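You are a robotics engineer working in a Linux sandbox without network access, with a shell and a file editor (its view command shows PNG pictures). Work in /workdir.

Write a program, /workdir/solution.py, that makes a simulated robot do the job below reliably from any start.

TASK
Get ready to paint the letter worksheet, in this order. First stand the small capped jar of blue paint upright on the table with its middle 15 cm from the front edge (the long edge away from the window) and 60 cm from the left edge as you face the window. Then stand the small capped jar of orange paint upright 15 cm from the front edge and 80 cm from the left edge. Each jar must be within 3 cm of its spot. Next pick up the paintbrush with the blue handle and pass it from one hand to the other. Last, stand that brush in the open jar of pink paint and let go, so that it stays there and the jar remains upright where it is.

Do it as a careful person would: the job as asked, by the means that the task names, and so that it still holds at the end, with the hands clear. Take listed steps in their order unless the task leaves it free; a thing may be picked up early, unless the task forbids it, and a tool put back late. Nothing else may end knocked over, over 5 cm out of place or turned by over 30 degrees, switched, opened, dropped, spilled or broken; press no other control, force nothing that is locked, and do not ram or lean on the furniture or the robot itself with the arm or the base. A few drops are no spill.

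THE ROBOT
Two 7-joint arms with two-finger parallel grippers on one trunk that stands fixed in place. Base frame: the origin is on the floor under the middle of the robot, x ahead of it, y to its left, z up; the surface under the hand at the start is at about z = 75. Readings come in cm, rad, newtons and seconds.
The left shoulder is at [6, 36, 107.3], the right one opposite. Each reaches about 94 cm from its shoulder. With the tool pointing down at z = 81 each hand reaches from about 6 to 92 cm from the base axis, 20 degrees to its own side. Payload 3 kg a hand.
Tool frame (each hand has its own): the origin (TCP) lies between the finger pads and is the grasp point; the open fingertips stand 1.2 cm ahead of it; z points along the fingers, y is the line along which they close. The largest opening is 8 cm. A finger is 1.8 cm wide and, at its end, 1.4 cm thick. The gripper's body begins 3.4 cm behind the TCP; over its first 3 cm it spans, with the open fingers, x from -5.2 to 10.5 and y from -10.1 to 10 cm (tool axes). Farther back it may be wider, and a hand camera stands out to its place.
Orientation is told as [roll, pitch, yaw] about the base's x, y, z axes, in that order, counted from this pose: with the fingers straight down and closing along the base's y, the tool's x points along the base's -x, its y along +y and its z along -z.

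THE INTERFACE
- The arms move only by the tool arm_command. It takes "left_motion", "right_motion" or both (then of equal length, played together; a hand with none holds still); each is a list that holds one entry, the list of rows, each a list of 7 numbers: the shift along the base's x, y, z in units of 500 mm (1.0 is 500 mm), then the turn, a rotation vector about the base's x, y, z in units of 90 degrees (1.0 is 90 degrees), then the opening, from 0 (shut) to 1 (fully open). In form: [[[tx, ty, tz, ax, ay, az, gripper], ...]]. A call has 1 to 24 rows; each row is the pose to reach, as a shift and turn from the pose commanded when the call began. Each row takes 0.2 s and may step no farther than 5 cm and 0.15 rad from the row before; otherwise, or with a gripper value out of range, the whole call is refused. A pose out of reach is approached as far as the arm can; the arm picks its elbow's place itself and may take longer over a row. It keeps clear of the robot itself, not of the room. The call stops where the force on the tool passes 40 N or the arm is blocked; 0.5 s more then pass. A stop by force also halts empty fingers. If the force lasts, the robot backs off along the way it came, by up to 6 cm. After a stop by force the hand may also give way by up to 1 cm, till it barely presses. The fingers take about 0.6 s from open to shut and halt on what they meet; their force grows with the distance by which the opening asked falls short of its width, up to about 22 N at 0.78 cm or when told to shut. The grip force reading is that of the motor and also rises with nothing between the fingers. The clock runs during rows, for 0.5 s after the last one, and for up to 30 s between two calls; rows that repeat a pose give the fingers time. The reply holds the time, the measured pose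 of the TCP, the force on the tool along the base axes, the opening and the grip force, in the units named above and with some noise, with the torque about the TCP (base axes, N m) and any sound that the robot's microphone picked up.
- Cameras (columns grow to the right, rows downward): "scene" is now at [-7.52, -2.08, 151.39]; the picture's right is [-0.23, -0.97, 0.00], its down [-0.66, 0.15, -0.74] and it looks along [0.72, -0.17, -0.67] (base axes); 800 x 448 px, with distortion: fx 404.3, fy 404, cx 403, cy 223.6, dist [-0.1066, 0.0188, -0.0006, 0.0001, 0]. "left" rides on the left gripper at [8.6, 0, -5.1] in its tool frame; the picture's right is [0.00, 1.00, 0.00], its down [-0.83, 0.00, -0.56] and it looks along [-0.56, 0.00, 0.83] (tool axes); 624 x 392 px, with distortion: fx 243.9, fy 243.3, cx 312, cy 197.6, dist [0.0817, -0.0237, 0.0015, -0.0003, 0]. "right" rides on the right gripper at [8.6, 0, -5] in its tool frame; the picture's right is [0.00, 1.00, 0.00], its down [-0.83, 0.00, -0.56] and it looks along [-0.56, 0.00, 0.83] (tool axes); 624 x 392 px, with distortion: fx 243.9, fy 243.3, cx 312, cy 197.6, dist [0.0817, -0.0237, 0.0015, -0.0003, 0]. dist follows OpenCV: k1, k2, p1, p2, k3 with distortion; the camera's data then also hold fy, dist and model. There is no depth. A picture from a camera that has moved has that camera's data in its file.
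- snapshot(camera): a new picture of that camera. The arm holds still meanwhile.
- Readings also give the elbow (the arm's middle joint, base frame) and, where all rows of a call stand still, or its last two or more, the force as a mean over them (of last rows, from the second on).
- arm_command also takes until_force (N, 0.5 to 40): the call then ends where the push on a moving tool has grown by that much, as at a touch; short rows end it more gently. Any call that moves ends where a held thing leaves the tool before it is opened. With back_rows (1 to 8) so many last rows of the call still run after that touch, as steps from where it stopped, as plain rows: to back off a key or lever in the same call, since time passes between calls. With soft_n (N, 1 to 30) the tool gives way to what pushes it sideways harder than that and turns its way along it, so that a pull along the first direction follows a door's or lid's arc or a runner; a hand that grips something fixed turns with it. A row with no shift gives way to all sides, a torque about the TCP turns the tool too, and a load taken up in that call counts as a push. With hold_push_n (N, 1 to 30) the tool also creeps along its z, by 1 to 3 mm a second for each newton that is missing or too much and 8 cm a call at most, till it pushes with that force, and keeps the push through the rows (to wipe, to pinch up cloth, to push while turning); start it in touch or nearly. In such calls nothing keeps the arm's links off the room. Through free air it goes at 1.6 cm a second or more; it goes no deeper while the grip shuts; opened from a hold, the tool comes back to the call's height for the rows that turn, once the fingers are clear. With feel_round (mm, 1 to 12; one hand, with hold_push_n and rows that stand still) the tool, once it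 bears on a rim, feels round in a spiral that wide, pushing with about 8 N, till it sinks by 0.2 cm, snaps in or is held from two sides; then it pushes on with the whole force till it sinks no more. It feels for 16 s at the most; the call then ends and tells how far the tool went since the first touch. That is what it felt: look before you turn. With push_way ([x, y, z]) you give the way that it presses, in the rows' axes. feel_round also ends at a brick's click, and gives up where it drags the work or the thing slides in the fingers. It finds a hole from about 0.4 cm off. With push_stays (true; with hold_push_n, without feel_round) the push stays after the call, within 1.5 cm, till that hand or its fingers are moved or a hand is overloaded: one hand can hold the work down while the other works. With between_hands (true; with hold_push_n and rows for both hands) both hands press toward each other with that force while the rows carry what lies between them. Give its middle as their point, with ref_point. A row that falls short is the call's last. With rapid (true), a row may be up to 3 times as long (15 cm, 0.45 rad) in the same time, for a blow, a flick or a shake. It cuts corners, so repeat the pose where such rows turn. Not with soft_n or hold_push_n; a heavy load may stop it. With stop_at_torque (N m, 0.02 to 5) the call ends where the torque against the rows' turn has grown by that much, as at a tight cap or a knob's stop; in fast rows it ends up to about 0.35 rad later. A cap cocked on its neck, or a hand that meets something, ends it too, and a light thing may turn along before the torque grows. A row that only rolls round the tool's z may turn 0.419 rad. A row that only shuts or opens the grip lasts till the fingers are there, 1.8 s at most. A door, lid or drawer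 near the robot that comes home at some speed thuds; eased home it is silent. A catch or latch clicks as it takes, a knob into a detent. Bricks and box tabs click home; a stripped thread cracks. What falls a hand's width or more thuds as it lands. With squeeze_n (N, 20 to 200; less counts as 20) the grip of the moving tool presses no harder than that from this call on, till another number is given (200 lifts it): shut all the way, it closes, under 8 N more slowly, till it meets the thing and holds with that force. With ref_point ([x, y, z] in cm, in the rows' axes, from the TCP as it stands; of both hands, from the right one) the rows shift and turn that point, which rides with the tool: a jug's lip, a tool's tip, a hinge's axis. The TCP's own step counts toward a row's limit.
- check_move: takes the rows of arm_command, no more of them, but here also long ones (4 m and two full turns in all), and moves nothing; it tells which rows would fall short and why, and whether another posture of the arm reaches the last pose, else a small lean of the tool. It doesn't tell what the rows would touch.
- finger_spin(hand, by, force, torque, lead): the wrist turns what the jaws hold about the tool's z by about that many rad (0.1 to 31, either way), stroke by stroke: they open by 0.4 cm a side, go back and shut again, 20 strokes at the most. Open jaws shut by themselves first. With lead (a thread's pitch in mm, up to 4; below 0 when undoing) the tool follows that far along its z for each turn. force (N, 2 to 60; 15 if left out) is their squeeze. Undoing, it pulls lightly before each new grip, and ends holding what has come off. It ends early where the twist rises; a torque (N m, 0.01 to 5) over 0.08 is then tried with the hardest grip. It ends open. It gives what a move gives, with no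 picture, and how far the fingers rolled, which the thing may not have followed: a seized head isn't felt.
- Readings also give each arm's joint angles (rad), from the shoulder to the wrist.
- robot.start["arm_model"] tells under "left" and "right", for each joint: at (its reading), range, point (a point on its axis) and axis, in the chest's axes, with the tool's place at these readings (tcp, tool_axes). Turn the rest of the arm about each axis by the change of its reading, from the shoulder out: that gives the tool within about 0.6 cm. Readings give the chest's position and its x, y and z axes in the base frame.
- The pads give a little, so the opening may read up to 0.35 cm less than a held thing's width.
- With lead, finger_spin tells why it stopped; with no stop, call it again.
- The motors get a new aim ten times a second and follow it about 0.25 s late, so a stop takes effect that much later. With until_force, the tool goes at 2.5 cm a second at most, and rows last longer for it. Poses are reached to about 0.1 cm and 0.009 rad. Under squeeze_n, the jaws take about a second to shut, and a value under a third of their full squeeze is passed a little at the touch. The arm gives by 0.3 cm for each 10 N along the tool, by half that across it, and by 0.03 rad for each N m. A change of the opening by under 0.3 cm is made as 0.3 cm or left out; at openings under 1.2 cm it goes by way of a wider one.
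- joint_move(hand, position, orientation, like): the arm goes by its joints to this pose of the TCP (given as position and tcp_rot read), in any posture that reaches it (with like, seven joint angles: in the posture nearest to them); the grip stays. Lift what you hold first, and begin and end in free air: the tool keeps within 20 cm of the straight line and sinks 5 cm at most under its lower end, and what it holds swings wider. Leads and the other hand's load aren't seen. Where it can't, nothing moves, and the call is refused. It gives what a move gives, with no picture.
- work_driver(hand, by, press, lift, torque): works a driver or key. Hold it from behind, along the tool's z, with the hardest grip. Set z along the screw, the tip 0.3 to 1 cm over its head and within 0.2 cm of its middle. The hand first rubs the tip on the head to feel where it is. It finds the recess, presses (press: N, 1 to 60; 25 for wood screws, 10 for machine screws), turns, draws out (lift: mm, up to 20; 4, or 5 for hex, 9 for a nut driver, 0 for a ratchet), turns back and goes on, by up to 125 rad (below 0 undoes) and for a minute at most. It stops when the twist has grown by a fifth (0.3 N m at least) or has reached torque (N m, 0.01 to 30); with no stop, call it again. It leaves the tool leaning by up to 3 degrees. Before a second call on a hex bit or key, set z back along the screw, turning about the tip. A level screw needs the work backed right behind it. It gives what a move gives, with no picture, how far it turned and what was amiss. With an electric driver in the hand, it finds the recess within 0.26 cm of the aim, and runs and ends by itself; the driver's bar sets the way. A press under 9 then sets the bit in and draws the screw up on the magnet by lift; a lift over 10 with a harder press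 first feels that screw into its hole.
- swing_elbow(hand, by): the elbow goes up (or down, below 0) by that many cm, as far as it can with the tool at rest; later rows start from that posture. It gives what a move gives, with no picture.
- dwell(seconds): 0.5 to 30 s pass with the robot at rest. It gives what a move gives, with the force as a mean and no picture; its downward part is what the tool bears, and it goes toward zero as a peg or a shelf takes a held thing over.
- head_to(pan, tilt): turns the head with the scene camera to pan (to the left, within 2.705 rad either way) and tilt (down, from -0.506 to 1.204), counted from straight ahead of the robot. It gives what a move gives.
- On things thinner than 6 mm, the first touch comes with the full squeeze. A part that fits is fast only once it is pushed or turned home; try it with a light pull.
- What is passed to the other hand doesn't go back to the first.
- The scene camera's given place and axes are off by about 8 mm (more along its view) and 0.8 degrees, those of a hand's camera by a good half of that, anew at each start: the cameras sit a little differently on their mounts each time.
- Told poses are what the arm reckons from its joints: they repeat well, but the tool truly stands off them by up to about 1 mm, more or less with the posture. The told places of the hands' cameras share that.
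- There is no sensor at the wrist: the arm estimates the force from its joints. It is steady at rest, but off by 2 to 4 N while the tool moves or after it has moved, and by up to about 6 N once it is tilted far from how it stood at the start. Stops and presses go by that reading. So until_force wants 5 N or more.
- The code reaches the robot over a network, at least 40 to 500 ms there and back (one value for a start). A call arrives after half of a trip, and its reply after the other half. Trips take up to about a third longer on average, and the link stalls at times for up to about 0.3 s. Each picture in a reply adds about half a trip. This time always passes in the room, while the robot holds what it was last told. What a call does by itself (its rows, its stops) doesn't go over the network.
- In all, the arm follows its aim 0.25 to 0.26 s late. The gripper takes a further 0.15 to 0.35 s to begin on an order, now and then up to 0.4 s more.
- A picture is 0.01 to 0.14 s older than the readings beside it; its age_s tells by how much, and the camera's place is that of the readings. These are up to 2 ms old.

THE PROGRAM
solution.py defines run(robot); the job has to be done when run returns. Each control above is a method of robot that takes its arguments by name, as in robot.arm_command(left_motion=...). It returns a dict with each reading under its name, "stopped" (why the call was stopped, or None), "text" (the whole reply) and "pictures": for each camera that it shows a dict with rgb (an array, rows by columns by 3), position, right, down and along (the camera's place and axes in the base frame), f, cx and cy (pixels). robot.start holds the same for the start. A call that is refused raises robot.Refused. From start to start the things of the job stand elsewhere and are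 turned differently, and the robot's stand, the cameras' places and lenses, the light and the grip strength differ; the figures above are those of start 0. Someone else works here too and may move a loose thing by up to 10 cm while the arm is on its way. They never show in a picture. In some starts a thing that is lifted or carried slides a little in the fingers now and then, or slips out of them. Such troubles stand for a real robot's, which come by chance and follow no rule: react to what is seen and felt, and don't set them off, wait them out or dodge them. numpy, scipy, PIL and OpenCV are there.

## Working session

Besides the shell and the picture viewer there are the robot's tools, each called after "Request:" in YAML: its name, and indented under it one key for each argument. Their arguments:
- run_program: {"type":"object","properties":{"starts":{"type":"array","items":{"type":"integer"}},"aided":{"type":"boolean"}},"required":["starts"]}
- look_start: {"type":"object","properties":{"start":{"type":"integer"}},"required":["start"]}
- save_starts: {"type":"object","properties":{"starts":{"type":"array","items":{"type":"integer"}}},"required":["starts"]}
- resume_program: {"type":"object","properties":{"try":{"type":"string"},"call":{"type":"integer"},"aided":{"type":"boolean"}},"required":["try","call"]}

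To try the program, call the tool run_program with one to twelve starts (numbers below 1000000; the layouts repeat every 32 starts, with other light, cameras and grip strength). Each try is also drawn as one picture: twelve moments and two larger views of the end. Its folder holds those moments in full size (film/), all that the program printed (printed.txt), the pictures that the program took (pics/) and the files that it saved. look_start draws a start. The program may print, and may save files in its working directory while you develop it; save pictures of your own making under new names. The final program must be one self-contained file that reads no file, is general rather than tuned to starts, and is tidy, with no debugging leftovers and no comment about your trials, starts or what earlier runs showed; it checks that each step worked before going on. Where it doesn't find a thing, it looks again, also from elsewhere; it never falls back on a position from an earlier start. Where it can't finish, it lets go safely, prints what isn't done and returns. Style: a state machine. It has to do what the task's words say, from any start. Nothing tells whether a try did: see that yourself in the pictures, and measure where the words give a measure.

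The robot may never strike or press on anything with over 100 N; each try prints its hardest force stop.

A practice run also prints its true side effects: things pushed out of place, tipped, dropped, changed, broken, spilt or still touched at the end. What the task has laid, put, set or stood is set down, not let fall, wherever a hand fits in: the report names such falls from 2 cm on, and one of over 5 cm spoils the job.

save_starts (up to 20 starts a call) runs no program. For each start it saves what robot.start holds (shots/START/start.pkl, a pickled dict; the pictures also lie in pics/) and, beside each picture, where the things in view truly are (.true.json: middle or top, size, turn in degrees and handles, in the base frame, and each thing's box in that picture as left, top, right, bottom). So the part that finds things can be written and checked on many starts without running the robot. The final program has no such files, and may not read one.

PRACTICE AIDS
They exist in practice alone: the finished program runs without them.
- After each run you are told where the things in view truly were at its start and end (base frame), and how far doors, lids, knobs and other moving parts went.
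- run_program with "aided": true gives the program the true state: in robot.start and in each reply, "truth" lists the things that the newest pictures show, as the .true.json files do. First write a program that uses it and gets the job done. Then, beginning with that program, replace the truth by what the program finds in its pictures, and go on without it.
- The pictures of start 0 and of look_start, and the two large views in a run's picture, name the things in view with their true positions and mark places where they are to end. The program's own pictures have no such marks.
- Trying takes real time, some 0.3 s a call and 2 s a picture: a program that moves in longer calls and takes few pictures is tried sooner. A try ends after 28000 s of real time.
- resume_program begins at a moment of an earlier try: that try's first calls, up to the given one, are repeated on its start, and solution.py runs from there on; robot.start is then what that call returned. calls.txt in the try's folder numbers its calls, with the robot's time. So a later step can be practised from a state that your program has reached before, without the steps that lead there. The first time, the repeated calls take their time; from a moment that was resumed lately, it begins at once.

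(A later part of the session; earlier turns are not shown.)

```bash
cd /workdir/dev; cat mk.sh; cat p1_head.py p2_pics.py
```

```text
cd /workdir/dev
if [ "$1" = final ]; then cat p1_head.py p2_pics.py p3_find.py p4_hand.py p5_job.py > ../solution.py
else cat p1_head.py p2_pics.py p3_find.py p4_hand.py p5_job.py p9_debug.py $1 > ../solution.py; fi
python3 -m py_compile ../solution.py && rm -rf ../__pycache__
"""Get ready to paint: set out the blue and the orange jar, pass the blue brush from the right
hand to the left, and stand it in the open jar of pink paint.

Lengths are in cm and angles in rad, in the robot's base frame. The file has four parts:
pictures, finders, hands, and the job's state machine.
"""
import itertools
from collections import Counter, namedtuple

import cv2
import numpy as np
from scipy.optimize import least_squares
from scipy.spatial.transform import Rotation

# The job: each jar's spot as (from the front edge, from the left edge).
SPOTS = {"blue": (15.0, 60.0), "orange": (15.0, 80.0)}
SPOT_TOLERANCE = 1.8

# The things.
TABLE_HEIGHT = 75.0
JAR_HEIGHT, JAR_RADIUS, CAP_HEIGHT = 3.72, 1.53, 1.15
GLASS_HEIGHT, GLASS_RADIUS = 9.1, 3.9
MOUTH_HEIGHT, MOUTH_RADIUS = 3.58, 1.02
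HANDLE_LENGTH, HEAD_LENGTH, BRUSH_RADIUS = 14.7, 3.75, 0.3
BRUSH_LENGTH = HANDLE_LENGTH + HEAD_LENGTH
WOOD = np.array([170.0, 143.0, 109.0])

# The robot.
FINGER_REACH, FINGER_WIDTH, FINGER_THICKNESS, FULL_GAP = 1.2, 1.8, 1.4, 8.0
EMPTY_GAP = 0.05
WRIST, WRIST_OFFSET = 20.7, 8.8    # the wrist's centre lies behind the TCP and beside the tool's axis
CAMERA_OFFSET, CAMERA_LEAN = np.array([8.6, 0.0, -5.05]), 0.597
SHOULDER = {"left": np.array([6.0, 36.0, 107.3]), "right": np.array([6.0, -36.0, 107.3])}
SIDE = {"left": 1.0, "right": -1.0}
TOOL_DOWN = np.diag([-1.0, 1.0, -1.0])
X, Y, UP = np.eye(3)


def unit(v):
    return np.asarray(v, float) / np.linalg.norm(v)


def heading(angle):
    return np.array([np.cos(angle), np.sin(angle), 0.0])


def angle_of(v):
    return float(np.arctan2(v[1], v[0]))


def level(point, z):
    return np.array([point[0], point[1], z], float)


def apart(a, b):
    """Distance of two points as seen from above."""
    return float(np.hypot(a[0] - b[0], a[1] - b[1]))


def corners(*spans):
    return np.array(list(itertools.product(*spans)), float)


# ------------------------------------------------------------------------------------ pictures

class Plane:
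    """A raster on a plane in space; rows run along `down` and columns along `across`."""

    def __init__(self, middle, size, step, down=X, across=Y):
        self.step, self.axes = step, np.array([down, across], float)
        self.shape = (int(size[0] / step) | 1, int(size[1] / step) | 1)
        self.origin = np.asarray(middle, float) - (np.array(self.shape) // 2) @ self.axes * step

    def point(self, cell):
        return self.origin + np.asarray(cell, float) @ self.axes * self.step

    def cell(self, point):
        return (np.asarray(point, float) - self.origin) @ self.axes.T / self.step

    def points(self):
        return self.point(np.moveaxis(np.indices(self.shape), 0, -1))


class View:
    """A colour-balanced picture with its camera, corrected for how that sits on its mount."""

    def __init__(self, camera, picture):
        self.camera = camera
        self.rgb = self.balanced(np.asarray(picture["rgb"], np.float32))
        u, _, vt = np.linalg.svd(np.array([picture[k] for k in ("right", "down", "along")], float))
        self.told_axes, self.told_place = u @ vt, np.array(picture["position"], float)
        self.focus = np.array([picture["f"], picture.get("fy", picture["f"])], float)
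        self.centre = np.array([picture["cx"], picture["cy"]], float)
        self.distortion = np.array(picture.get("dist", np.zeros(5)), float)
        self.clear = np.ones(self.rgb.shape[:2], np.uint8)
        self.clear[:4] = self.clear[-2:] = self.clear[:, :2] = self.clear[:, -2:] = 0
        self.correct(np.zeros(6))

    @staticmethod
    def balanced(rgb):
        sample = rgb[::4, ::4].reshape(-1, 3)
        r, g, b = sample.T
        wood = (r > 80) & (r < 250) & (r > 1.15 * b) & (g > 1.05 * b) & (r > g) & (r < 1.5 * g)
        if wood.mean() < 0.03:
            return rgb
        return (rgb * (WOOD / np.median(sample[wood], axis=0))).astype(np.float32)

    def correct(self, error):
        """Apply a mount error: a shift and a rotation vector, both in the camera's axes."""
        self.place = self.told_place + error[:3] @ self.told_axes
        self.axes = Rotation.from_rotvec(error[3:]).as_matrix().T @ self.told_axes

    def project(self, points):
        local = (np.asarray(points, float) - self.place) @ self.axes.T
        depth = np.maximum(local[..., 2], 1e-6)
        x, y = np.clip(local[..., 0] / depth, -9, 9), np.clip(local[..., 1] / depth, -9, 9)
        k1, k2, p1, p2, k3 = self.distortion
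        r2 = np.minimum(x * x + y * y, 2.6)
        radial = 1 + r2 * (k1 + r2 * (k2 + r2 * k3))
        pixels = np.stack([x * radial + 2 * p1 * x * y + p2 * (r2 + 2 * x * x),
                           y * radial + 2 * p2 * x * y + p1 * (r2 + 2 * y * y)], axis=-1)
        pixels[local[..., 2] <= 0] = -9
        return pixels * self.focus + self.centre

    def hide(self, points, margin):
        """Mark the pixels that a convex body covers as blind."""
        if ((points - self.place) @ self.axes[2]).min() > 0.5:
            outline = cv2.convexHull(self.project(points).astype(np.int32))
            cv2.fillPoly(self.clear, [outline], 0)
            cv2.polylines(self.clear, [outline], True, 0, 2 * margin)

    def sample(self, points, image=None):
        """Colours (or the values of `image`) at a grid of points, and which of them are in sight."""
        pixels = self.project(points).astype(np.float32)
        seen = cv2.remap(self.clear, pixels, None, cv2.INTER_NEAREST) > 0
        return cv2.remap(self.rgb if image is None else image, pixels, None, cv2.INTER_LINEAR), seen

    def steep(self, points, slant):
        """Which points are looked down on with at most this ratio of distance to height."""
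        offset = self.place - points
        return np.linalg.norm(offset, axis=-1) < slant * offset[..., 2]


def shared_marks(views, plane, reach):
    """Marks on the table that two views both show: (view, view, ray, ray), in camera axes."""
    half, rim = 9, 9 + reach
    points, maps, marks = plane.points(), [], []
    for view in views:
        rgb, seen = view.sample(points)
        lab = cv2.cvtColor(np.clip(rgb / 255, 0, 1), cv2.COLOR_RGB2Lab) * np.float32([2.5, 1.5, 1.5])
        detail = cv2.GaussianBlur(lab, (0, 0), 1.2) - cv2.GaussianBlur(lab, (0, 0), 4)
        usable = (seen & view.steep(points, 1.9)).astype(np.uint8)
        usable = cv2.erode(usable, np.ones((2 * half + 5,) * 2, np.uint8))
        usable[:rim] = usable[-rim:] = usable[:, :rim] = usable[:, -rim:] = 0
        maps.append((detail, usable))
    for i, j in itertools.combinations(range(len(views)), 2):
        (first, usable), (second, also_usable) = maps[i], maps[j]
        spots = cv2.goodFeaturesToTrack(np.clip(first[..., 0] - 0.5 * first[..., 2], -12, 12), 120,
                                        0.03, 12, mask=usable & also_usable, blockSize=9)
        for c, r in [] if spots is None else spots[:, 0].astype(int):
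            likeness = cv2.matchTemplate(second[r - rim:r + rim + 1, c - rim:c + rim + 1],
                                         first[r - half:r + half + 1, c - half:c + half + 1],
                                         cv2.TM_CCOEFF_NORMED)
            _, best, _, (dc, dr) = cv2.minMaxLoc(likeness)
            if best < 0.8 or not (0 < dc < 2 * reach and 0 < dr < 2 * reach):
                continue
            w = likeness[dr - 1:dr + 2, dc - 1:dc + 2].astype(float)
            slope = np.array([w[2, 1] - w[0, 1], w[1, 2] - w[1, 0]]) / 2
            twist = (w[0, 2] + w[2, 0] - w[0, 0] - w[2, 2]) / 4
            bend = np.array([[2 * w[1, 1] - w[0, 1] - w[2, 1], twist],
                             [twist, 2 * w[1, 1] - w[1, 0] - w[1, 2]]])
            if np.linalg.eigvalsh(bend)[0] > 0.02:
                twin = np.linalg.solve(bend, slope) + [r + dr - reach, c + dc - reach]
                marks.append((i, j, *views[i].axes @ (plane.point((r, c)) - views[i].place),
                              *views[j].axes @ (plane.point(twin) - views[j].place)))
    return np.array(marks).reshape(-1, 8)


def calibrate(views, middle):
    """Fit the hand cameras' mount errors and the table's height, so that all views agree on where
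    the marks on the table are. Returns (errors by hand, height), or None if they don't agree."""
    spread = np.r_[np.tile([0.5, 0.5, 0.7, 0.01, 0.01, 0.01], 2), 0.3]
    fit = np.zeros(13)

    def mismatch(x):
        for view in views:
            view.correct(x[:6] if view.camera == "left" else x[6:12])
        places, axes = np.array([v.place for v in views]), np.array([v.axes for v in views])
        hits = []
        for index, rays in ((marks[:, 0].astype(int), marks[:, 2:5]),
                            (marks[:, 1].astype(int), marks[:, 5:8])):
            rays = np.einsum("ni,nij->nj", rays, axes[index])
            length = (TABLE_HEIGHT + x[12] - places[index, 2]) / rays[:, 2]
            hits.append(places[index, :2] + rays[:, :2] * length[:, None])
        return hits[0] - hits[1]

    mismatch_scales = {15: (1.0, 0.6, 0.4, 0.3, 0.2, 0.2), 4: (0.2, 0.1, 0.06, 0.06)}
    for reach, scales in mismatch_scales.items():
        marks = shared_marks(views, Plane(level(middle, TABLE_HEIGHT + fit[12]), (72, 100), 0.15), reach)
        if len(marks) < 100:
            return None
        for scale in scales:
            weight = 1 / (1 + (mismatch(fit) ** 2).sum(axis=1, keepdims=True) / scale ** 2)
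            fit = least_squares(lambda x: np.r_[(mismatch(x) * weight).ravel() / 0.15, x / spread],
                                fit, x_scale=spread).x
        misses = np.linalg.norm(mismatch(fit), axis=1)
    if np.median(misses) > 0.15:
        return None
    return {"left": fit[:6], "right": fit[6:12]}, TABLE_HEIGHT + fit[12]
```

```bash
cd /workdir/dev; cat p3_find.py
```

```text
# ------------------------------------------------------------------------------------- finders

Brush = namedtuple("Brush", "tip way")      # the bristles' tip, and the way from there to the handle's end
Jar = namedtuple("Jar", "middle axis")      # the axis points from the bottom to the cap
Handle = namedtuple("Handle", "neck end neck_seen end_seen")
Edge = namedtuple("Edge", "normal offset")  # normal . point - offset is the distance from a table's edge


def ring_mean(image, step, inner, outer, sector=None):
    """Mean of an image over a ring round each cell, or over one eighth of that ring."""
    n = int(outer / step) + 2
    rows, columns = np.mgrid[-n:n + 1, -n:n + 1] * step
    radius = np.hypot(rows, columns)
    kernel = np.clip((outer - radius) / step + 0.5, 0, 1) * np.clip((radius - inner) / step + 0.5, 0, 1)
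    if sector is not None:
        kernel *= np.cos(np.arctan2(rows, columns) - sector * np.pi / 4) > 0.92
    return cv2.filter2D(image.astype(np.float32), -1, (kernel / kernel.sum()).astype(np.float32),
                        borderType=cv2.BORDER_CONSTANT)


def peak(plane, score, allowed):
    """The point of the highest allowed score, finer than the raster, or None."""
    if not allowed.any():
        return None
    r, c = np.unravel_index(np.where(allowed, score, -np.inf).argmax(), score.shape)
    window = np.s_[max(r - 3, 0):r + 4, max(c - 3, 0):c + 4]
    weight = np.maximum(score[window] - 0.8 * score[window].max(), 0) + 1e-9
    return plane.point([(weight * index[window]).sum() / weight.sum() for index in np.indices(score.shape)])


def paint(rgb, colour):
    """Which pixels have this paint's colour."""
    r, g, b = np.moveaxis(rgb, -1, 0)
    if colour == "blue":
        return b - np.maximum(r, g) > 14
    if colour == "orange":
        return (r - g > 42) & (g - b > 0.2 * (r - g)) & (g - b < 0.85 * (r - g))
    return (r - g > 35) & (b - g > 0.2 * (r - g)) & (r > b)


def find_cap(view, colour, middle, size):
    """Middle of the top of a standing capped jar, at the height of `middle`: a black ring round a
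    label that is part cream, part the paint's colour."""
    plane = Plane(middle, size, 0.1)
    points = plane.points()
    rgb, seen = view.sample(points)
    value, low = rgb.max(axis=-1), rgb.min(axis=-1)
    tinted = ring_mean(paint(rgb, colour) & (value > 90), plane.step, -1, 1.15)
    cream = ring_mean((low > 115) & (low > 0.72 * value), plane.step, -1, 1.15)
    allowed = (tinted > 0.3) & (cream > 0.15) & view.steep(points, 2.0)
    allowed &= ring_mean(seen, plane.step, -1, 1.5) > 0.99
    if not allowed.any():
        return None
    value = np.minimum(value, 170)
    steps = np.array([ring_mean(value, plane.step, 0.85, 1.15, k) - ring_mean(value, plane.step, 1.28, 1.48, k)
                      for k in range(8)])
    score = steps.mean(axis=0)
    return peak(plane, score, allowed & (score > 28) & (np.sort(steps, axis=0)[1] > 10))


def find_lying_jar(views, colour, middle, size):
    """A capped jar on its side, its axis at the height of `middle`: round each patch of the paint's
    colour, a black cap and a body that is paint or label are tried in all places and directions."""
    plane, pictures = Plane(middle, size, 0.2), []
    for view in views:
        rgb = cv2.GaussianBlur(view.rgb, (0, 0), 0.8)
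        painted = paint(rgb, colour)
        black = (rgb.max(axis=-1) < 85) & (np.ptp(rgb, axis=-1) < 22) & ~painted
        pictures.append(np.dstack([black, painted, clutter(view) * ~black]).astype(np.float32))
    points = plane.points()
    patches = sum(ring_mean(view.sample(points, picture)[0][..., 1] * view.steep(points, 1.8), plane.step, -1, 1.5)
                  for view, picture in zip(views, pictures)) / len(views)

    def fit(seed, angles, reach, step):
        places = Plane(seed, (2 * reach,) * 2, step).points().reshape(-1, 1, 3)
        along, across = corners(np.linspace(-1.7, 1.7, 9), np.linspace(-0.92, 0.92, 7)).T
        on_cap = along > JAR_HEIGHT / 2 - CAP_HEIGHT
        scores = []
        for axis in map(heading, angles):
            shares = []
            for view, picture in zip(views, pictures):
                aside = unit(np.cross(view.place - seed, axis))
                skin = np.outer(across, aside) + np.outer(np.sqrt(1 - across ** 2), np.cross(axis, aside))
                values, seen = view.sample(places + np.outer(along, axis) + JAR_RADIUS * skin, picture)
                values *= seen[..., None]
                shares.append(0.45 * values[:, on_cap, 0].mean(axis=1) + values[:, ~on_cap].mean(axis=1) @ [0, 0.3, 0.25])
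            scores.append((np.mean(shares, axis=0) + np.min(shares, axis=0)) / 2)
        scores = np.array(scores)
        weight = np.maximum(scores - 0.97 * scores.max(), 0) + 1e-12
        return scores.max(), Jar(weight.sum(axis=0) @ places[:, 0] / weight.sum(),
                                 unit(weight.sum(axis=1) @ np.array([heading(angle) for angle in angles])))

    for _ in range(3):
        seed = peak(plane, patches, patches > 0.18)
        if seed is None:
            break
        patches[np.linalg.norm(points - seed, axis=-1) < 3.0] = 0
        _, jar = fit(seed, np.arange(0, 2 * np.pi, np.pi / 12), 2.1, 0.3)
        score, jar = fit(jar.middle, angle_of(jar.axis) + np.linspace(-0.4, 0.4, 13), 0.6, 0.1)
        if score > 0.62:
            return jar
    return None


def find_capped_jar(views, colour, middle, size):
    """A capped jar on the table at `middle`. It stands if all views agree on its cap at the proper height."""
    caps = [find_cap(view, colour, middle + JAR_HEIGHT * UP, size) for view in views]
    if all(cap is None for cap in caps):
        return find_lying_jar(views, colour, middle + JAR_RADIUS * UP, size)
    if any(cap is None for cap in caps) or apart(caps[0], caps[-1]) > 0.5:
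        return None
    return Jar(np.mean(caps, axis=0) - JAR_HEIGHT / 2 * UP, UP)


def find_glass(views, middle, size):
    """Middle of the water glass's rim, at the height of `middle`: a thin dark ring, pieced together
    from the parts that the views show."""
    plane = Plane(middle, size, 0.15)
    points, dark, looks = plane.points(), 0.0, 0.0
    for view in views:
        lines = cv2.morphologyEx(view.rgb.mean(axis=-1), cv2.MORPH_BLACKHAT, np.ones((7, 7), np.uint8))
        lines, seen = view.sample(points, np.clip((lines - 8) / 25, 0, 1))
        seen &= view.steep(points, 2.6)
        dark, looks = dark + lines * seen, looks + seen

    def darkness(radius, sector):
        ring = (plane.step, radius - 0.15, radius + 0.15, sector)
        return ring_mean(dark, *ring) / np.maximum(ring_mean(looks, *ring), 1)
    steps = [darkness(GLASS_RADIUS, k) - np.maximum(darkness(GLASS_RADIUS - 0.7, k), darkness(GLASS_RADIUS + 0.7, k))
             for k in range(8)]
    score = np.sort(steps, axis=0)[1:6].mean(axis=0)
    return peak(plane, score, score > 0.1)


def find_mouth(view, middle, size):
    """Middle of the pink jar's mouth, at the height of `middle`: a light pink rim round darker pink."""
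    plane = Plane(middle, size, 0.08)
    points = plane.points()
    rgb, seen = view.sample(points)
    allowed = (ring_mean(paint(rgb, "pink"), plane.step, -1, 1.2) > 0.65) & view.steep(points, 2.0)
    allowed &= ring_mean(seen, plane.step, -1, 1.4) > 0.99
    if not allowed.any():
        return None
    light = np.minimum(rgb.mean(axis=-1), 165)
    steps = np.array([ring_mean(light, plane.step, 1.04, 1.26, k) - ring_mean(light, plane.step, 0.66, 0.92, k)
                      for k in range(8)])
    score = steps.mean(axis=0)
    return peak(plane, score, allowed & (score > 22) & (np.sort(steps, axis=0)[1] > 10))


def shows_pink_jar(view, mouth):
    """Whether a view from the side shows pink all over the outline of a jar that stands under `mouth`."""
    across = unit(np.cross(UP, mouth - view.place))
    rgb, seen = view.sample(Plane(mouth - 0.55 * MOUTH_HEIGHT * UP, (3.0, 2.0), 0.1, UP, across).points())
    return (paint(rgb, "pink") & seen).mean() > 0.75


def blueness(rgb):
    """How far blue outweighs red and green, relative to the brightness."""
    return 160 * (rgb[..., 2] - np.maximum(rgb[..., 0], rgb[..., 1])) / (rgb.max(axis=-1) + 50)


def longest_blue_line(view, plane):
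    """Middle and direction, on the plane, of the longest straight run of thin blue pixels."""
    rgb, seen = view.sample(plane.points())
    blue = cv2.GaussianBlur(blueness(rgb), (0, 0), 0.1 / plane.step)
    disc = cv2.getStructuringElement(cv2.MORPH_ELLIPSE, (int(1.5 / plane.step) | 1,) * 2)
    ridge = cv2.morphologyEx(blue, cv2.MORPH_TOPHAT, disc)
    cells = np.argwhere(seen & (blue > 9) & (ridge > 12)) * plane.step
    if len(cells) < 20:
        return None
    cells = cells[::len(cells) // 1500 + 1]
    most, best = 0, None
    for a, b in cells[np.random.default_rng(0).integers(len(cells), size=(600, 2))]:
        if 2.0 < np.linalg.norm(b - a) < HANDLE_LENGTH + 1:
            way = unit(b - a)
            along, aside = (cells - (a + b) / 2) @ way, (cells - a) @ [-way[1], way[0]]
            members = (abs(aside) < 0.35) & (abs(along) < 0.7 * HANDLE_LENGTH)
            length = 0.25 * len(np.unique(np.floor(along[members] / 0.25)))
            if length > most:
                most, best = length, cells[members]
    if most < 5.0:
        return None
    way = np.linalg.svd(best - best.mean(axis=0), full_matrices=False)[2][0]
    return plane.point(best.mean(axis=0) / plane.step), way @ plane.axes


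def best_run(gain):
    """First and last index of the stretch with the greatest sum."""
    total = np.r_[0.0, np.cumsum(gain)]
    last = int((total - np.minimum.accumulate(total)).argmax())
    return int(total[:last + 1].argmin()), last - 1


def trace_handle(view, plane, way_hint=None):
    """The blue handle as it shows on a plane. Without a hint of the way from the brush's head to
    the handle's end, its taper and the head beyond it tell which end is which."""
    line = longest_blue_line(view, plane)
    if line is None:
        return None
    (middle, way), normal = line, np.cross(*plane.axes)
    for _ in range(3):
        strip = Plane(middle, (44, 2.0), 0.05, way, np.cross(normal, way))
        rgb, seen = view.sample(strip.points())
        rgb, mid = cv2.GaussianBlur(rgb, (0, 0), 1.5), strip.shape[1] // 2
        seen = seen[:, mid - 6:mid + 7].all(axis=1)
        blue = blueness(rgb)
        ground = np.linspace(blue[:, :5].mean(axis=1), blue[:, -5:].mean(axis=1), strip.shape[1]).T
        above = np.maximum(blue - ground, 0)
        core, contrast = blue[:, mid - 4:mid + 5].max(axis=1), above[:, mid - 4:mid + 5].max(axis=1)
        sure = seen & (core > 9) & (contrast > 12)
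        if not sure.any():
            return None
        first, last = best_run(np.where(seen, np.where(core > 0.3 * np.median(core[sure]), 1.0, -1.0), -0.05))
        rows = np.flatnonzero(sure[first:last + 1]) + first
        if len(rows) * strip.step < 3.0:
            return None
        weight = np.maximum(above[rows] - 0.5 * contrast[rows, None], 0)
        centres = weight @ np.arange(strip.shape[1]) / weight.sum(axis=1)
        fit = np.polyfit(rows, centres, 1)
        for _ in range(3):
            fit = np.polyfit(rows, centres, 1, w=1 / (1 + (centres - np.polyval(fit, rows)) ** 2))
        ends = [strip.point((r, np.polyval(fit, r))) for r in (first, last)]
        middle, way = (ends[0] + ends[1]) / 2, unit(ends[1] - ends[0])
    if way_hint is None:
        taper = np.polyfit(rows * strip.step, np.log(np.maximum(core[rows] * above[rows].sum(axis=1), 1)), 1)[0]
        stands_out = seen * np.linalg.norm(rgb[:, mid] - (rgb[:, 2] + rgb[:, -3]) / 2, axis=1)
        beyond = stands_out[last + 16:last + 71].sum() - stands_out[max(first - 70, 0):max(first - 15, 0)].sum()
        head_last = np.clip(taper / 0.08, -1, 1) + np.clip(beyond / 2500, -1, 1) > 0
    else:
        head_last = way @ way_hint < 0
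    neck, end, step = (last, first, -1) if head_last else (first, last, 1)
    while 0 < end < len(seen) - 1 and seen[end + step] and contrast[end + step] > 0.33 * np.median(contrast[rows]):
        end += step
    in_sight = [10 <= r < len(seen) - 10 and seen[r - 10:r + 11].all() for r in (neck, end)]
    return Handle(*(strip.point((r, np.polyval(fit, r))) for r in (neck, end)), *in_sight)


def find_brush(view, expected, normal, by_end=False):
    """The blue brush in the plane through the expected one, placed by its handle's neck or end."""
    across = unit(np.cross(normal, expected.way))
    plane = Plane(expected.tip + 11 * expected.way, (36, 30), 0.07, expected.way, across)
    handle = trace_handle(view, plane, expected.way)
    if handle is None or not (handle.end_seen if by_end else handle.neck_seen):
        return None
    way = unit(handle.end - handle.neck)
    return Brush(handle.end - BRUSH_LENGTH * way if by_end else handle.neck - HEAD_LENGTH * way, way)


def crossing(views, points):
    """Where the views' lines of sight through their points meet, and by how much they miss that."""
    across = [np.eye(3) - np.outer(*[unit(p - v.place)] * 2) for v, p in zip(views, points)]
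    point = np.linalg.solve(sum(across), sum(a @ v.place for a, v in zip(across, views)))
    return point, max(np.linalg.norm(a @ (point - v.place)) for a, v in zip(across, views))


def find_resting_brush(views, plane):
    """The blue brush on or a little over the table, from two views of all of its handle."""
    handles = [trace_handle(view, plane) for view in views]
    if not all(h and h.neck_seen and h.end_seen for h in handles):
        return None
    neck, neck_miss = crossing(views, [h.neck for h in handles])
    end, end_miss = crossing(views, [h.end for h in handles])
    if max(neck_miss, end_miss) > 0.5 or abs(np.linalg.norm(end - neck) - HANDLE_LENGTH) > 1.3:
        return None
    for point in (neck, end):
        if point[2] < plane.origin[2] + 0.45:
            point[2] = plane.origin[2]
    way = unit(end - neck)
    return Brush(neck - HEAD_LENGTH * way, way)


def wood_like(rgb):
    r, g, b = np.moveaxis(rgb, -1, 0) + 1
    return (r > 95) & (r > 1.04 * g) & (r < 1.36 * g) & (g > 1.1 * b) & (g < 1.62 * b)


def find_edge(views, height, outward, start, sweep):
    """The table's edge that is met by going `outward` from `start`, sought over `sweep` to both sides."""
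    along = np.cross(UP, outward)
    plane = Plane(level(start, height) + 20 * outward, (40, 2 * sweep), 0.1, outward, along)
    grid, found = plane.points(), []
    for view in views:
        rgb, seen = view.sample(grid)
        seen &= view.steep(grid, 2.2)
        rgb = cv2.blur(rgb, (7, 3))
        warmth = rgb[..., 0] + (rgb[..., 0] - rgb[..., 2])
        drop = np.zeros_like(warmth)
        drop[3:-3] = warmth[:-6] - warmth[6:]
        for c in range(5, plane.shape[1] - 5, 5):
            wood = wood_like(rgb[:, c]) & (rgb[:, c, 0] > 110)
            for r in np.flatnonzero(drop[:, c] > 35):
                if (25 <= r < plane.shape[0] - 15 and drop[r, c] == drop[r - 5:r + 6, c].max()
                        and seen[r - 25:r + 15, c].all() and wood[r - 25:r - 4].mean() > 0.8
                        and warmth[r + 4:r + 15, c].max() < 0.85 * np.median(warmth[r - 25:r - 4, c])
                        and rgb[r + 4:r + 15, c].mean() < rgb[r - 25:r - 4, c].mean()):
                    found.append((r, c))
    if len(found) < 40:
        return None
    found = np.array(found, float)
    tries = [(slope, offset) for slope in np.arange(-0.2, 0.201, 0.01)
             for offset in [np.argmax(np.convolve(np.bincount(
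                 np.maximum(found[:, 0] - slope * found[:, 1] + 200, 0).astype(int)), np.ones(5), "same")) - 200]]
    members = max((abs(found[:, 0] - np.polyval(line, found[:, 1])) < 3 for line in tries), key=np.sum)
    if members.sum() < 40 or np.ptp(found[members, 1]) * plane.step < 20:
        return None
    line = np.polyfit(found[members, 1], found[members, 0], 1)
    a, b = (plane.point((np.polyval(line, c), c)) for c in (0, plane.shape[1]))
    normal = np.cross(UP, unit(b - a))
    return Edge(normal, normal @ a)


def clutter(view):
    """A picture of what is neither bare wood nor a sheet of paper."""
    rgb = cv2.GaussianBlur(view.rgb, (0, 0), 0.8)
    r, g, b = np.moveaxis(rgb, -1, 0) + 1
    pale = (rgb.min(axis=-1) > 85) & (rgb.min(axis=-1) > 0.83 * rgb.max(axis=-1))
    labels = cv2.connectedComponents(cv2.erode(pale.astype(np.uint8), np.ones((3, 3), np.uint8)))[1]
    large = np.bincount(labels.ravel()) > 4000
    large[0] = False
    paper = cv2.morphologyEx(large[labels].astype(np.uint8), cv2.MORPH_CLOSE, np.ones((7, 7), np.uint8))
    paper = cv2.dilate(paper, np.ones((7, 7), np.uint8)) > 0
    bare = (r > 95) & (r > 1.07 * g) & (r < 1.38 * g) & (g > 1.08 * b) & (g < 1.62 * b)
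    bare |= paper & (rgb.min(axis=-1) > 70) & (rgb.min(axis=-1) > 0.72 * rgb.max(axis=-1))
    things = cv2.morphologyEx((~bare).astype(np.uint8), cv2.MORPH_OPEN, np.ones((3, 3), np.uint8))
    things = cv2.morphologyEx(things, cv2.MORPH_CLOSE, np.ones((5, 5), np.uint8))
    gaps = cv2.connectedComponents(1 - things, connectivity=4)[1]
    return ((things > 0) | (np.bincount(gaps.ravel())[gaps] < 500)).astype(np.float32)


class Obstacles:
    """What stands on the table round the thing to be gripped, as maps of low things, jar-high things
    and the glass. A cell is taken at some height if every view shows a thing there."""

    TOPS = (2.0, JAR_HEIGHT + 0.5, GLASS_HEIGHT + 1.0)

    def __init__(self, views, glass, table, thing, radius):
        """The thing is given as the two ends of its middle line and its radius."""
        self.plane, self.table = Plane(level(np.mean(thing, axis=0), table), (44, 44), 0.07), table
        points, pictures = self.plane.points(), [clutter(view) for view in views]

        def taken(*heights):
            samples = [view.sample(points + height * UP, picture)
                       for view, picture in zip(views, pictures) for height in heights]
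            return sum(things * seen for things, seen in samples) > 0.8 * sum(seen for _, seen in samples)

        own = self.near(points, *thing)
        low = np.any([taken(height) for height in np.arange(0.3, 1.6, 0.3)], axis=0)
        maps = [self.large_parts(low & (own > 1.3 * radius + 0.4)) | (own < radius),
                self.large_parts(taken(1.5, 2.3, 3.1) & (own > 1.3 * radius + 0.4)),
                np.zeros_like(low) if glass is None else self.near(points, glass, glass) < GLASS_RADIUS + 0.7]
        self.distances = [(self.depth(~cells) - self.depth(cells)) for cells in maps]

    @staticmethod
    def near(points, start, end):
        """Distances, seen from above, from the line between two points."""
        offsets, line = (points - start)[..., :2], (end - start)[:2]
        return np.linalg.norm(offsets - np.clip(offsets @ line / (line @ line + 1e-9), 0, 1)[..., None] * line, axis=-1)

    def large_parts(self, cells):
        """The map without specks, which are stains on the table."""
        labels = cv2.connectedComponents(cells.astype(np.uint8))[1]
        return cells & (np.bincount(labels.ravel())[labels] * self.plane.step ** 2 > 2.2)

    def depth(self, cells):
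        return np.minimum(cv2.distanceTransform(cells.astype(np.uint8), cv2.DIST_L2, 5), 200) * self.plane.step

    def room(self, points):
        """The least distance, seen from above, from the points to things that reach their height."""
        rows, columns = np.clip(np.rint(self.plane.cell(points)).astype(int), 0, self.plane.shape[0] - 1).T
        return min(distance[rows, columns][points[:, 2] < self.table + top].min(initial=9.0)
                   for distance, top in zip(self.distances, self.TOPS))
```

```bash
cd /workdir/dev; cat p4_hand.py p9_debug.py
```

```text
# --------------------------------------------------------------------------------------- hands

class Setback(Exception):
    """A step did not work out; the state machine looks again and goes on from what it sees."""


class Slipped(Setback):
    """The held thing has left the fingers."""

    def __init__(self, hand):
        super().__init__(f"the {hand.name} hand lost the {hand.load}")
        self.thing, self.place = hand.load, hand.place


def tool_axes(yaw, tilt=(0.0, 0.0)):
    """Tool axes (columns) for fingers that point down, turned by `yaw`, then by the rotation vector `tilt`."""
    turn = Rotation.from_rotvec([tilt[0], tilt[1], 0.0]) * Rotation.from_rotvec([0.0, 0.0, yaw])
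    return turn.as_matrix() @ TOOL_DOWN


def yaw_and_tilt(axes):
    turn = Rotation.from_matrix(axes @ TOOL_DOWN)
    quaternion = turn.as_quat()
    yaw = 2 * np.arctan2(quaternion[2], quaternion[3])
    return yaw, (turn * Rotation.from_rotvec([0.0, 0.0, -yaw])).as_rotvec()[:2]


def leaning(azimuth, angle):
    """The tilt that swings downward fingers toward the azimuth."""
    return angle * np.array([np.sin(azimuth), -np.cos(azimuth)])


def axes_from(x, z):
    z = unit(z)
    y = unit(np.cross(z, x))
    return np.column_stack([np.cross(y, z), y, z])


def aligned(held_way, way, closing):
    """Tool axes that turn a way given in tool axes into `way`, with the fingers closing along `closing`."""
    return axes_from(closing, way) @ axes_from(Y, held_way).T


def gripper_outline(opening):
    """Points on the fingers and on the near faces of the gripper's body and camera, in tool axes."""
    fingers = [(x, side * (opening / 2 + share * thickness), z)
               for z, thickness in ((FINGER_REACH, FINGER_THICKNESS), (-0.5, 1.5), (-2.0, 2.1))
               for x in (-0.9, 0.0, 0.9) for share in np.linspace(0, 1, 5) for side in (1, -1)]
    return np.r_[fingers, corners((-5.2, -2.5, 0.0, 3.3), np.linspace(-10, 10, 11), (-3.4,)),
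                 corners((5.5, 8.0, 10.5), (-2.4, 0.0, 2.4), (-3.4,))]


class Link:
    """The connection to the robot, its newest readings and its hands."""

    def __init__(self, robot):
        self.robot, self.readings = robot, robot.start
        self.hands = [Hand(self, "left"), Hand(self, "right")]

    def call(self, control, **arguments):
        try:
            reply = getattr(self.robot, control)(**arguments)
        except self.robot.Refused as refusal:
            raise Setback(f"{control} was refused: {refusal}") from None
        if "left_position" in reply:
            self.readings = reply
        return reply


class Hand:
    """One arm with its gripper and camera."""

    ROLL_RANGE = (-3.55, 1.98)
    STRETCH = 69.5

    def __init__(self, link, name):
        self.link, self.name = link, name
        self.mount_error = np.zeros(6)
        self.opening = self.gap
        self.load = None

    @property
    def place(self):
        return np.array(self.link.readings[self.name + "_position"], float)

    @property
    def axes(self):
        return Rotation.from_euler("xyz", self.link.readings[self.name + "_tcp_rot"]).as_matrix() @ TOOL_DOWN

    @property
    def gap(self):
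        return float(self.link.readings[self.name + "_finger_gap"])

    def bearing(self, place):
        return angle_of(place - SHOULDER[self.name])

    def forearm_side(self, place, axes):
        """About the direction, across the tool, in which the forearm leaves the wrist."""
        offset = place - WRIST * axes[:, 2] - SHOULDER[self.name]
        droop = np.arccos(min(self.stretch(place, axes) / 75, 1)) - np.arcsin(unit(offset)[2])
        forearm = np.cos(min(droop, 1.0)) * unit(level(offset, 0.0)) - np.sin(min(droop, 1.0)) * UP
        return (forearm @ axes[:, 2]) * axes[:, 2] - forearm

    def roll(self, place, axes):
        """About the angle that the last joint has in this pose."""
        roll = SIDE[self.name] * angle_of(self.forearm_side(place, axes) @ axes)
        lowest = np.mean(self.ROLL_RANGE) - np.pi
        return (roll - lowest) % (2 * np.pi) + lowest

    def stretch(self, place, axes):
        """The least distance from shoulder to wrist that this pose allows."""
        offset = place - WRIST * axes[:, 2] - SHOULDER[self.name]
        ahead = offset @ axes[:, 2]
        return float(np.hypot(ahead, np.sqrt(max(offset @ offset - ahead ** 2, 0)) - WRIST_OFFSET))

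    def reaches(self, place, axes):
        """Whether the pose is in reach without the wrist flipping over."""
        return (self.ROLL_RANGE[0] < self.roll(place, axes) < self.ROLL_RANGE[1]
                and 24 < self.stretch(place, axes) < self.STRETCH
                and self.forearm_side(place, axes) @ heading(self.bearing(place)) < -0.12)

    def path(self, place, axes, pivot):
        """Pose as a function of progress; the pivot goes straight and the last joint stays in range."""
        here, now = self.place, self.axes
        (yaw, tilt), (last_yaw, last_tilt) = yaw_and_tilt(now), yaw_and_tilt(axes)
        goal = place - axes @ pivot
        expected = (SIDE[self.name] * (self.roll(goal, axes) - self.link.readings[self.name + "_joint angles"][6])
                    + self.bearing(goal) - self.bearing(here))
        turn = (last_yaw - yaw - expected + np.pi) % (2 * np.pi) - np.pi + expected
        start = here + now @ pivot

        def pose(share):
            turned = tool_axes(yaw + share * turn, tilt + share * (last_tilt - tilt))
            return start + share * (place - start) - turned @ pivot, turned
        return pose

    def rows(self, poses, base):
        return [[*map(float, (place - base[0]) / 50),
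                 *map(float, Rotation.from_matrix(axes @ base[1].T).as_rotvec() / (np.pi / 2)),
                 float(np.clip(self.opening / FULL_GAP, 0, 1))] for place, axes in poses]

    def send(self, rows, **options):
        """Play rows; returns why they were stopped, or None."""
        stopped = self.link.call("arm_command", **{self.name + "_motion": [rows]}, **options)["stopped"]
        for hand in self.link.hands:
            if hand.load and (hand.gap < EMPTY_GAP or (hand is self and "left the tool" in (stopped or ""))):
                slip, hand.load = Slipped(hand), None
                raise slip
        return stopped

    def move(self, place, axes=None, pivot=(0, 0, 0), opening=None, pace=1.0):
        """Bring the pivot, a point in tool axes, smoothly to `place`."""
        place, pivot = np.asarray(place, float), np.asarray(pivot, float)
        axes = self.axes if axes is None else axes
        self.opening = self.opening if opening is None else opening
        for _ in range(2):
            pose = self.path(place, axes, pivot)
            probes = [pose(share) for share in np.linspace(0, 1, 13)]
            effort = max(max(np.linalg.norm(b[0] - a[0]) / 4.5, Rotation.from_matrix(b[1] @ a[1].T).magnitude() / 0.14)
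                         for a, b in zip(probes, probes[1:]))
            count = max(int(np.ceil(1.5 * 12 * effort / pace)), 2)
            calls = int(np.ceil(count / 24))
            for call in range(calls):
                progress = np.linspace(0, 1, int(np.ceil(count / calls)) + 1)[1:]
                shares = (call + progress ** 2 * (3 - 2 * progress)) / calls
                stopped = self.send(self.rows(map(pose, shares), pose(call / calls)))
                if stopped:
                    raise Setback(f"the {self.name} hand was stopped: {stopped}")
            if (np.linalg.norm(self.place + self.axes @ pivot - place) < 0.3
                    and Rotation.from_matrix(self.axes @ axes.T).magnitude() < 0.03):
                return
        raise Setback(f"the {self.name} hand fell short of its pose")

    def feel(self, shift, step):
        """Go straight, by `step` a row, till something is touched. Returns whether it was."""
        count = int(np.ceil(np.linalg.norm(shift) / step))
        stride = np.asarray(shift, float) / count
        while count > 0:
            poses = [(k * stride, TOOL_DOWN) for k in range(1, min(count, 24) + 1)]
            if self.send(self.rows(poses, (np.zeros(3), TOOL_DOWN)), until_force=5.5):
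                return True
            count -= 24
        return False

    def grip(self, opening):
        self.opening, self.load = opening, None
        self.send(self.rows([(np.zeros(3), TOOL_DOWN)] * 2, (np.zeros(3), TOOL_DOWN)))

    def finger(self, side, gap):
        """Corners of a finger, in tool axes."""
        inner = gap / 2
        return np.r_[corners((-0.9, 0.9), (inner, inner + FINGER_THICKNESS), (FINGER_REACH,)),
                     corners((-1.05, 1.05), (inner, inner + 2.7), (-4.0,))] * [1, side, 1]

    def view(self, picture):
        view = View(self.name, picture)
        view.correct(self.mount_error)
        for hand, side in itertools.product(self.link.hands, (1, -1)):
            if hand is self or side * (view.place - hand.place) @ hand.axes[:, 1] > 0:
                fingers = hand.place + hand.finger(side, hand.gap) @ hand.axes.T
                view.hide(fingers, 4 if self.mount_error.any() else 25)
        return view

    def look(self):
        return self.view(self.link.call("snapshot", camera=self.name)["pictures"][self.name])




# debug wrappers
np.set_printoptions(precision=2, suppress=True, linewidth=200)
import pickle as _pickle
_log = open("log.txt", "w")
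def _p(*a): print(*a, file=_log, flush=True)
_call = Link.call
_n = [0]
def _logged(self, control, **arguments):
    _n[0] += 1
    try:
        return _call(self, control, **arguments)
    finally:
        r = self.readings
        if control == "arm_command":
            name = "left" if "left_motion" in arguments else "right"
            extra = [l for l in r["text"].split("\n") if l.strip() and not l.startswith(("left_", "right_", "t:", "chest", "head", "left joints", "right joints"))]
            _p(_n[0], name, "t", r["t"], np.round(r[name + "_position"], 2), "gap", r[name + "_finger_gap"], "F", r[name + "_wrist_force"], "q", np.round(r[name + "_joint angles"], 2), r["stopped"], extra)
        else:
            _p(_n[0], control, arguments)
            _snap[_n[0]] = {k: r[k] for k in r if k.startswith(("left_", "right_"))}
_snap = {}
Link.call = _logged
def _wrap(name):
    f = getattr(Job, name)
    def g(self, *a, **k):
        _p(">>", name)
        try:
            out = f(self, *a, **k)
        except Setback as e:
            _p("!!", name, e)
            raise
        finally:
            _pickle.dump({"snap": _snap, "err": {h.name: h.mount_error for h in self.link.hands}, "table": self.table}, open("state.pkl", "wb"))
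        if name in ("survey",): _p(self.table, self.spots, self.last_seen, self.brush, self.left.mount_error, self.right.mount_error)
        if name in ("find_jar",): _p(self.jar)
        if name in ("find_brush",): _p(self.brush)
        if name == "measure_held": _p(self.held)
        if name == "choose_grasp": _p(out.place, np.round(yaw_and_tilt(out.axes)[0], 2), yaw_and_tilt(out.axes)[1], out.opening, round(out.cost, 2), "room", round(float(self.obstacles.room(out.place + gripper_outline(out.opening) @ out.axes.T)), 2))
        return out
    g.__name__ = name
    setattr(Job, name, g)
for _name in [n for n in vars(Job) if n in ("survey find_jar pick_jar set_down_jar find_brush pick_brush pass_brush aim_brush insert_brush release_brush check_brush check_all recover give_up finish measure_held choose_grasp find_pink_jar check_mouth pick_lying_jar move_lying_jar right_jar").split()]:
    _wrap(_name)
```

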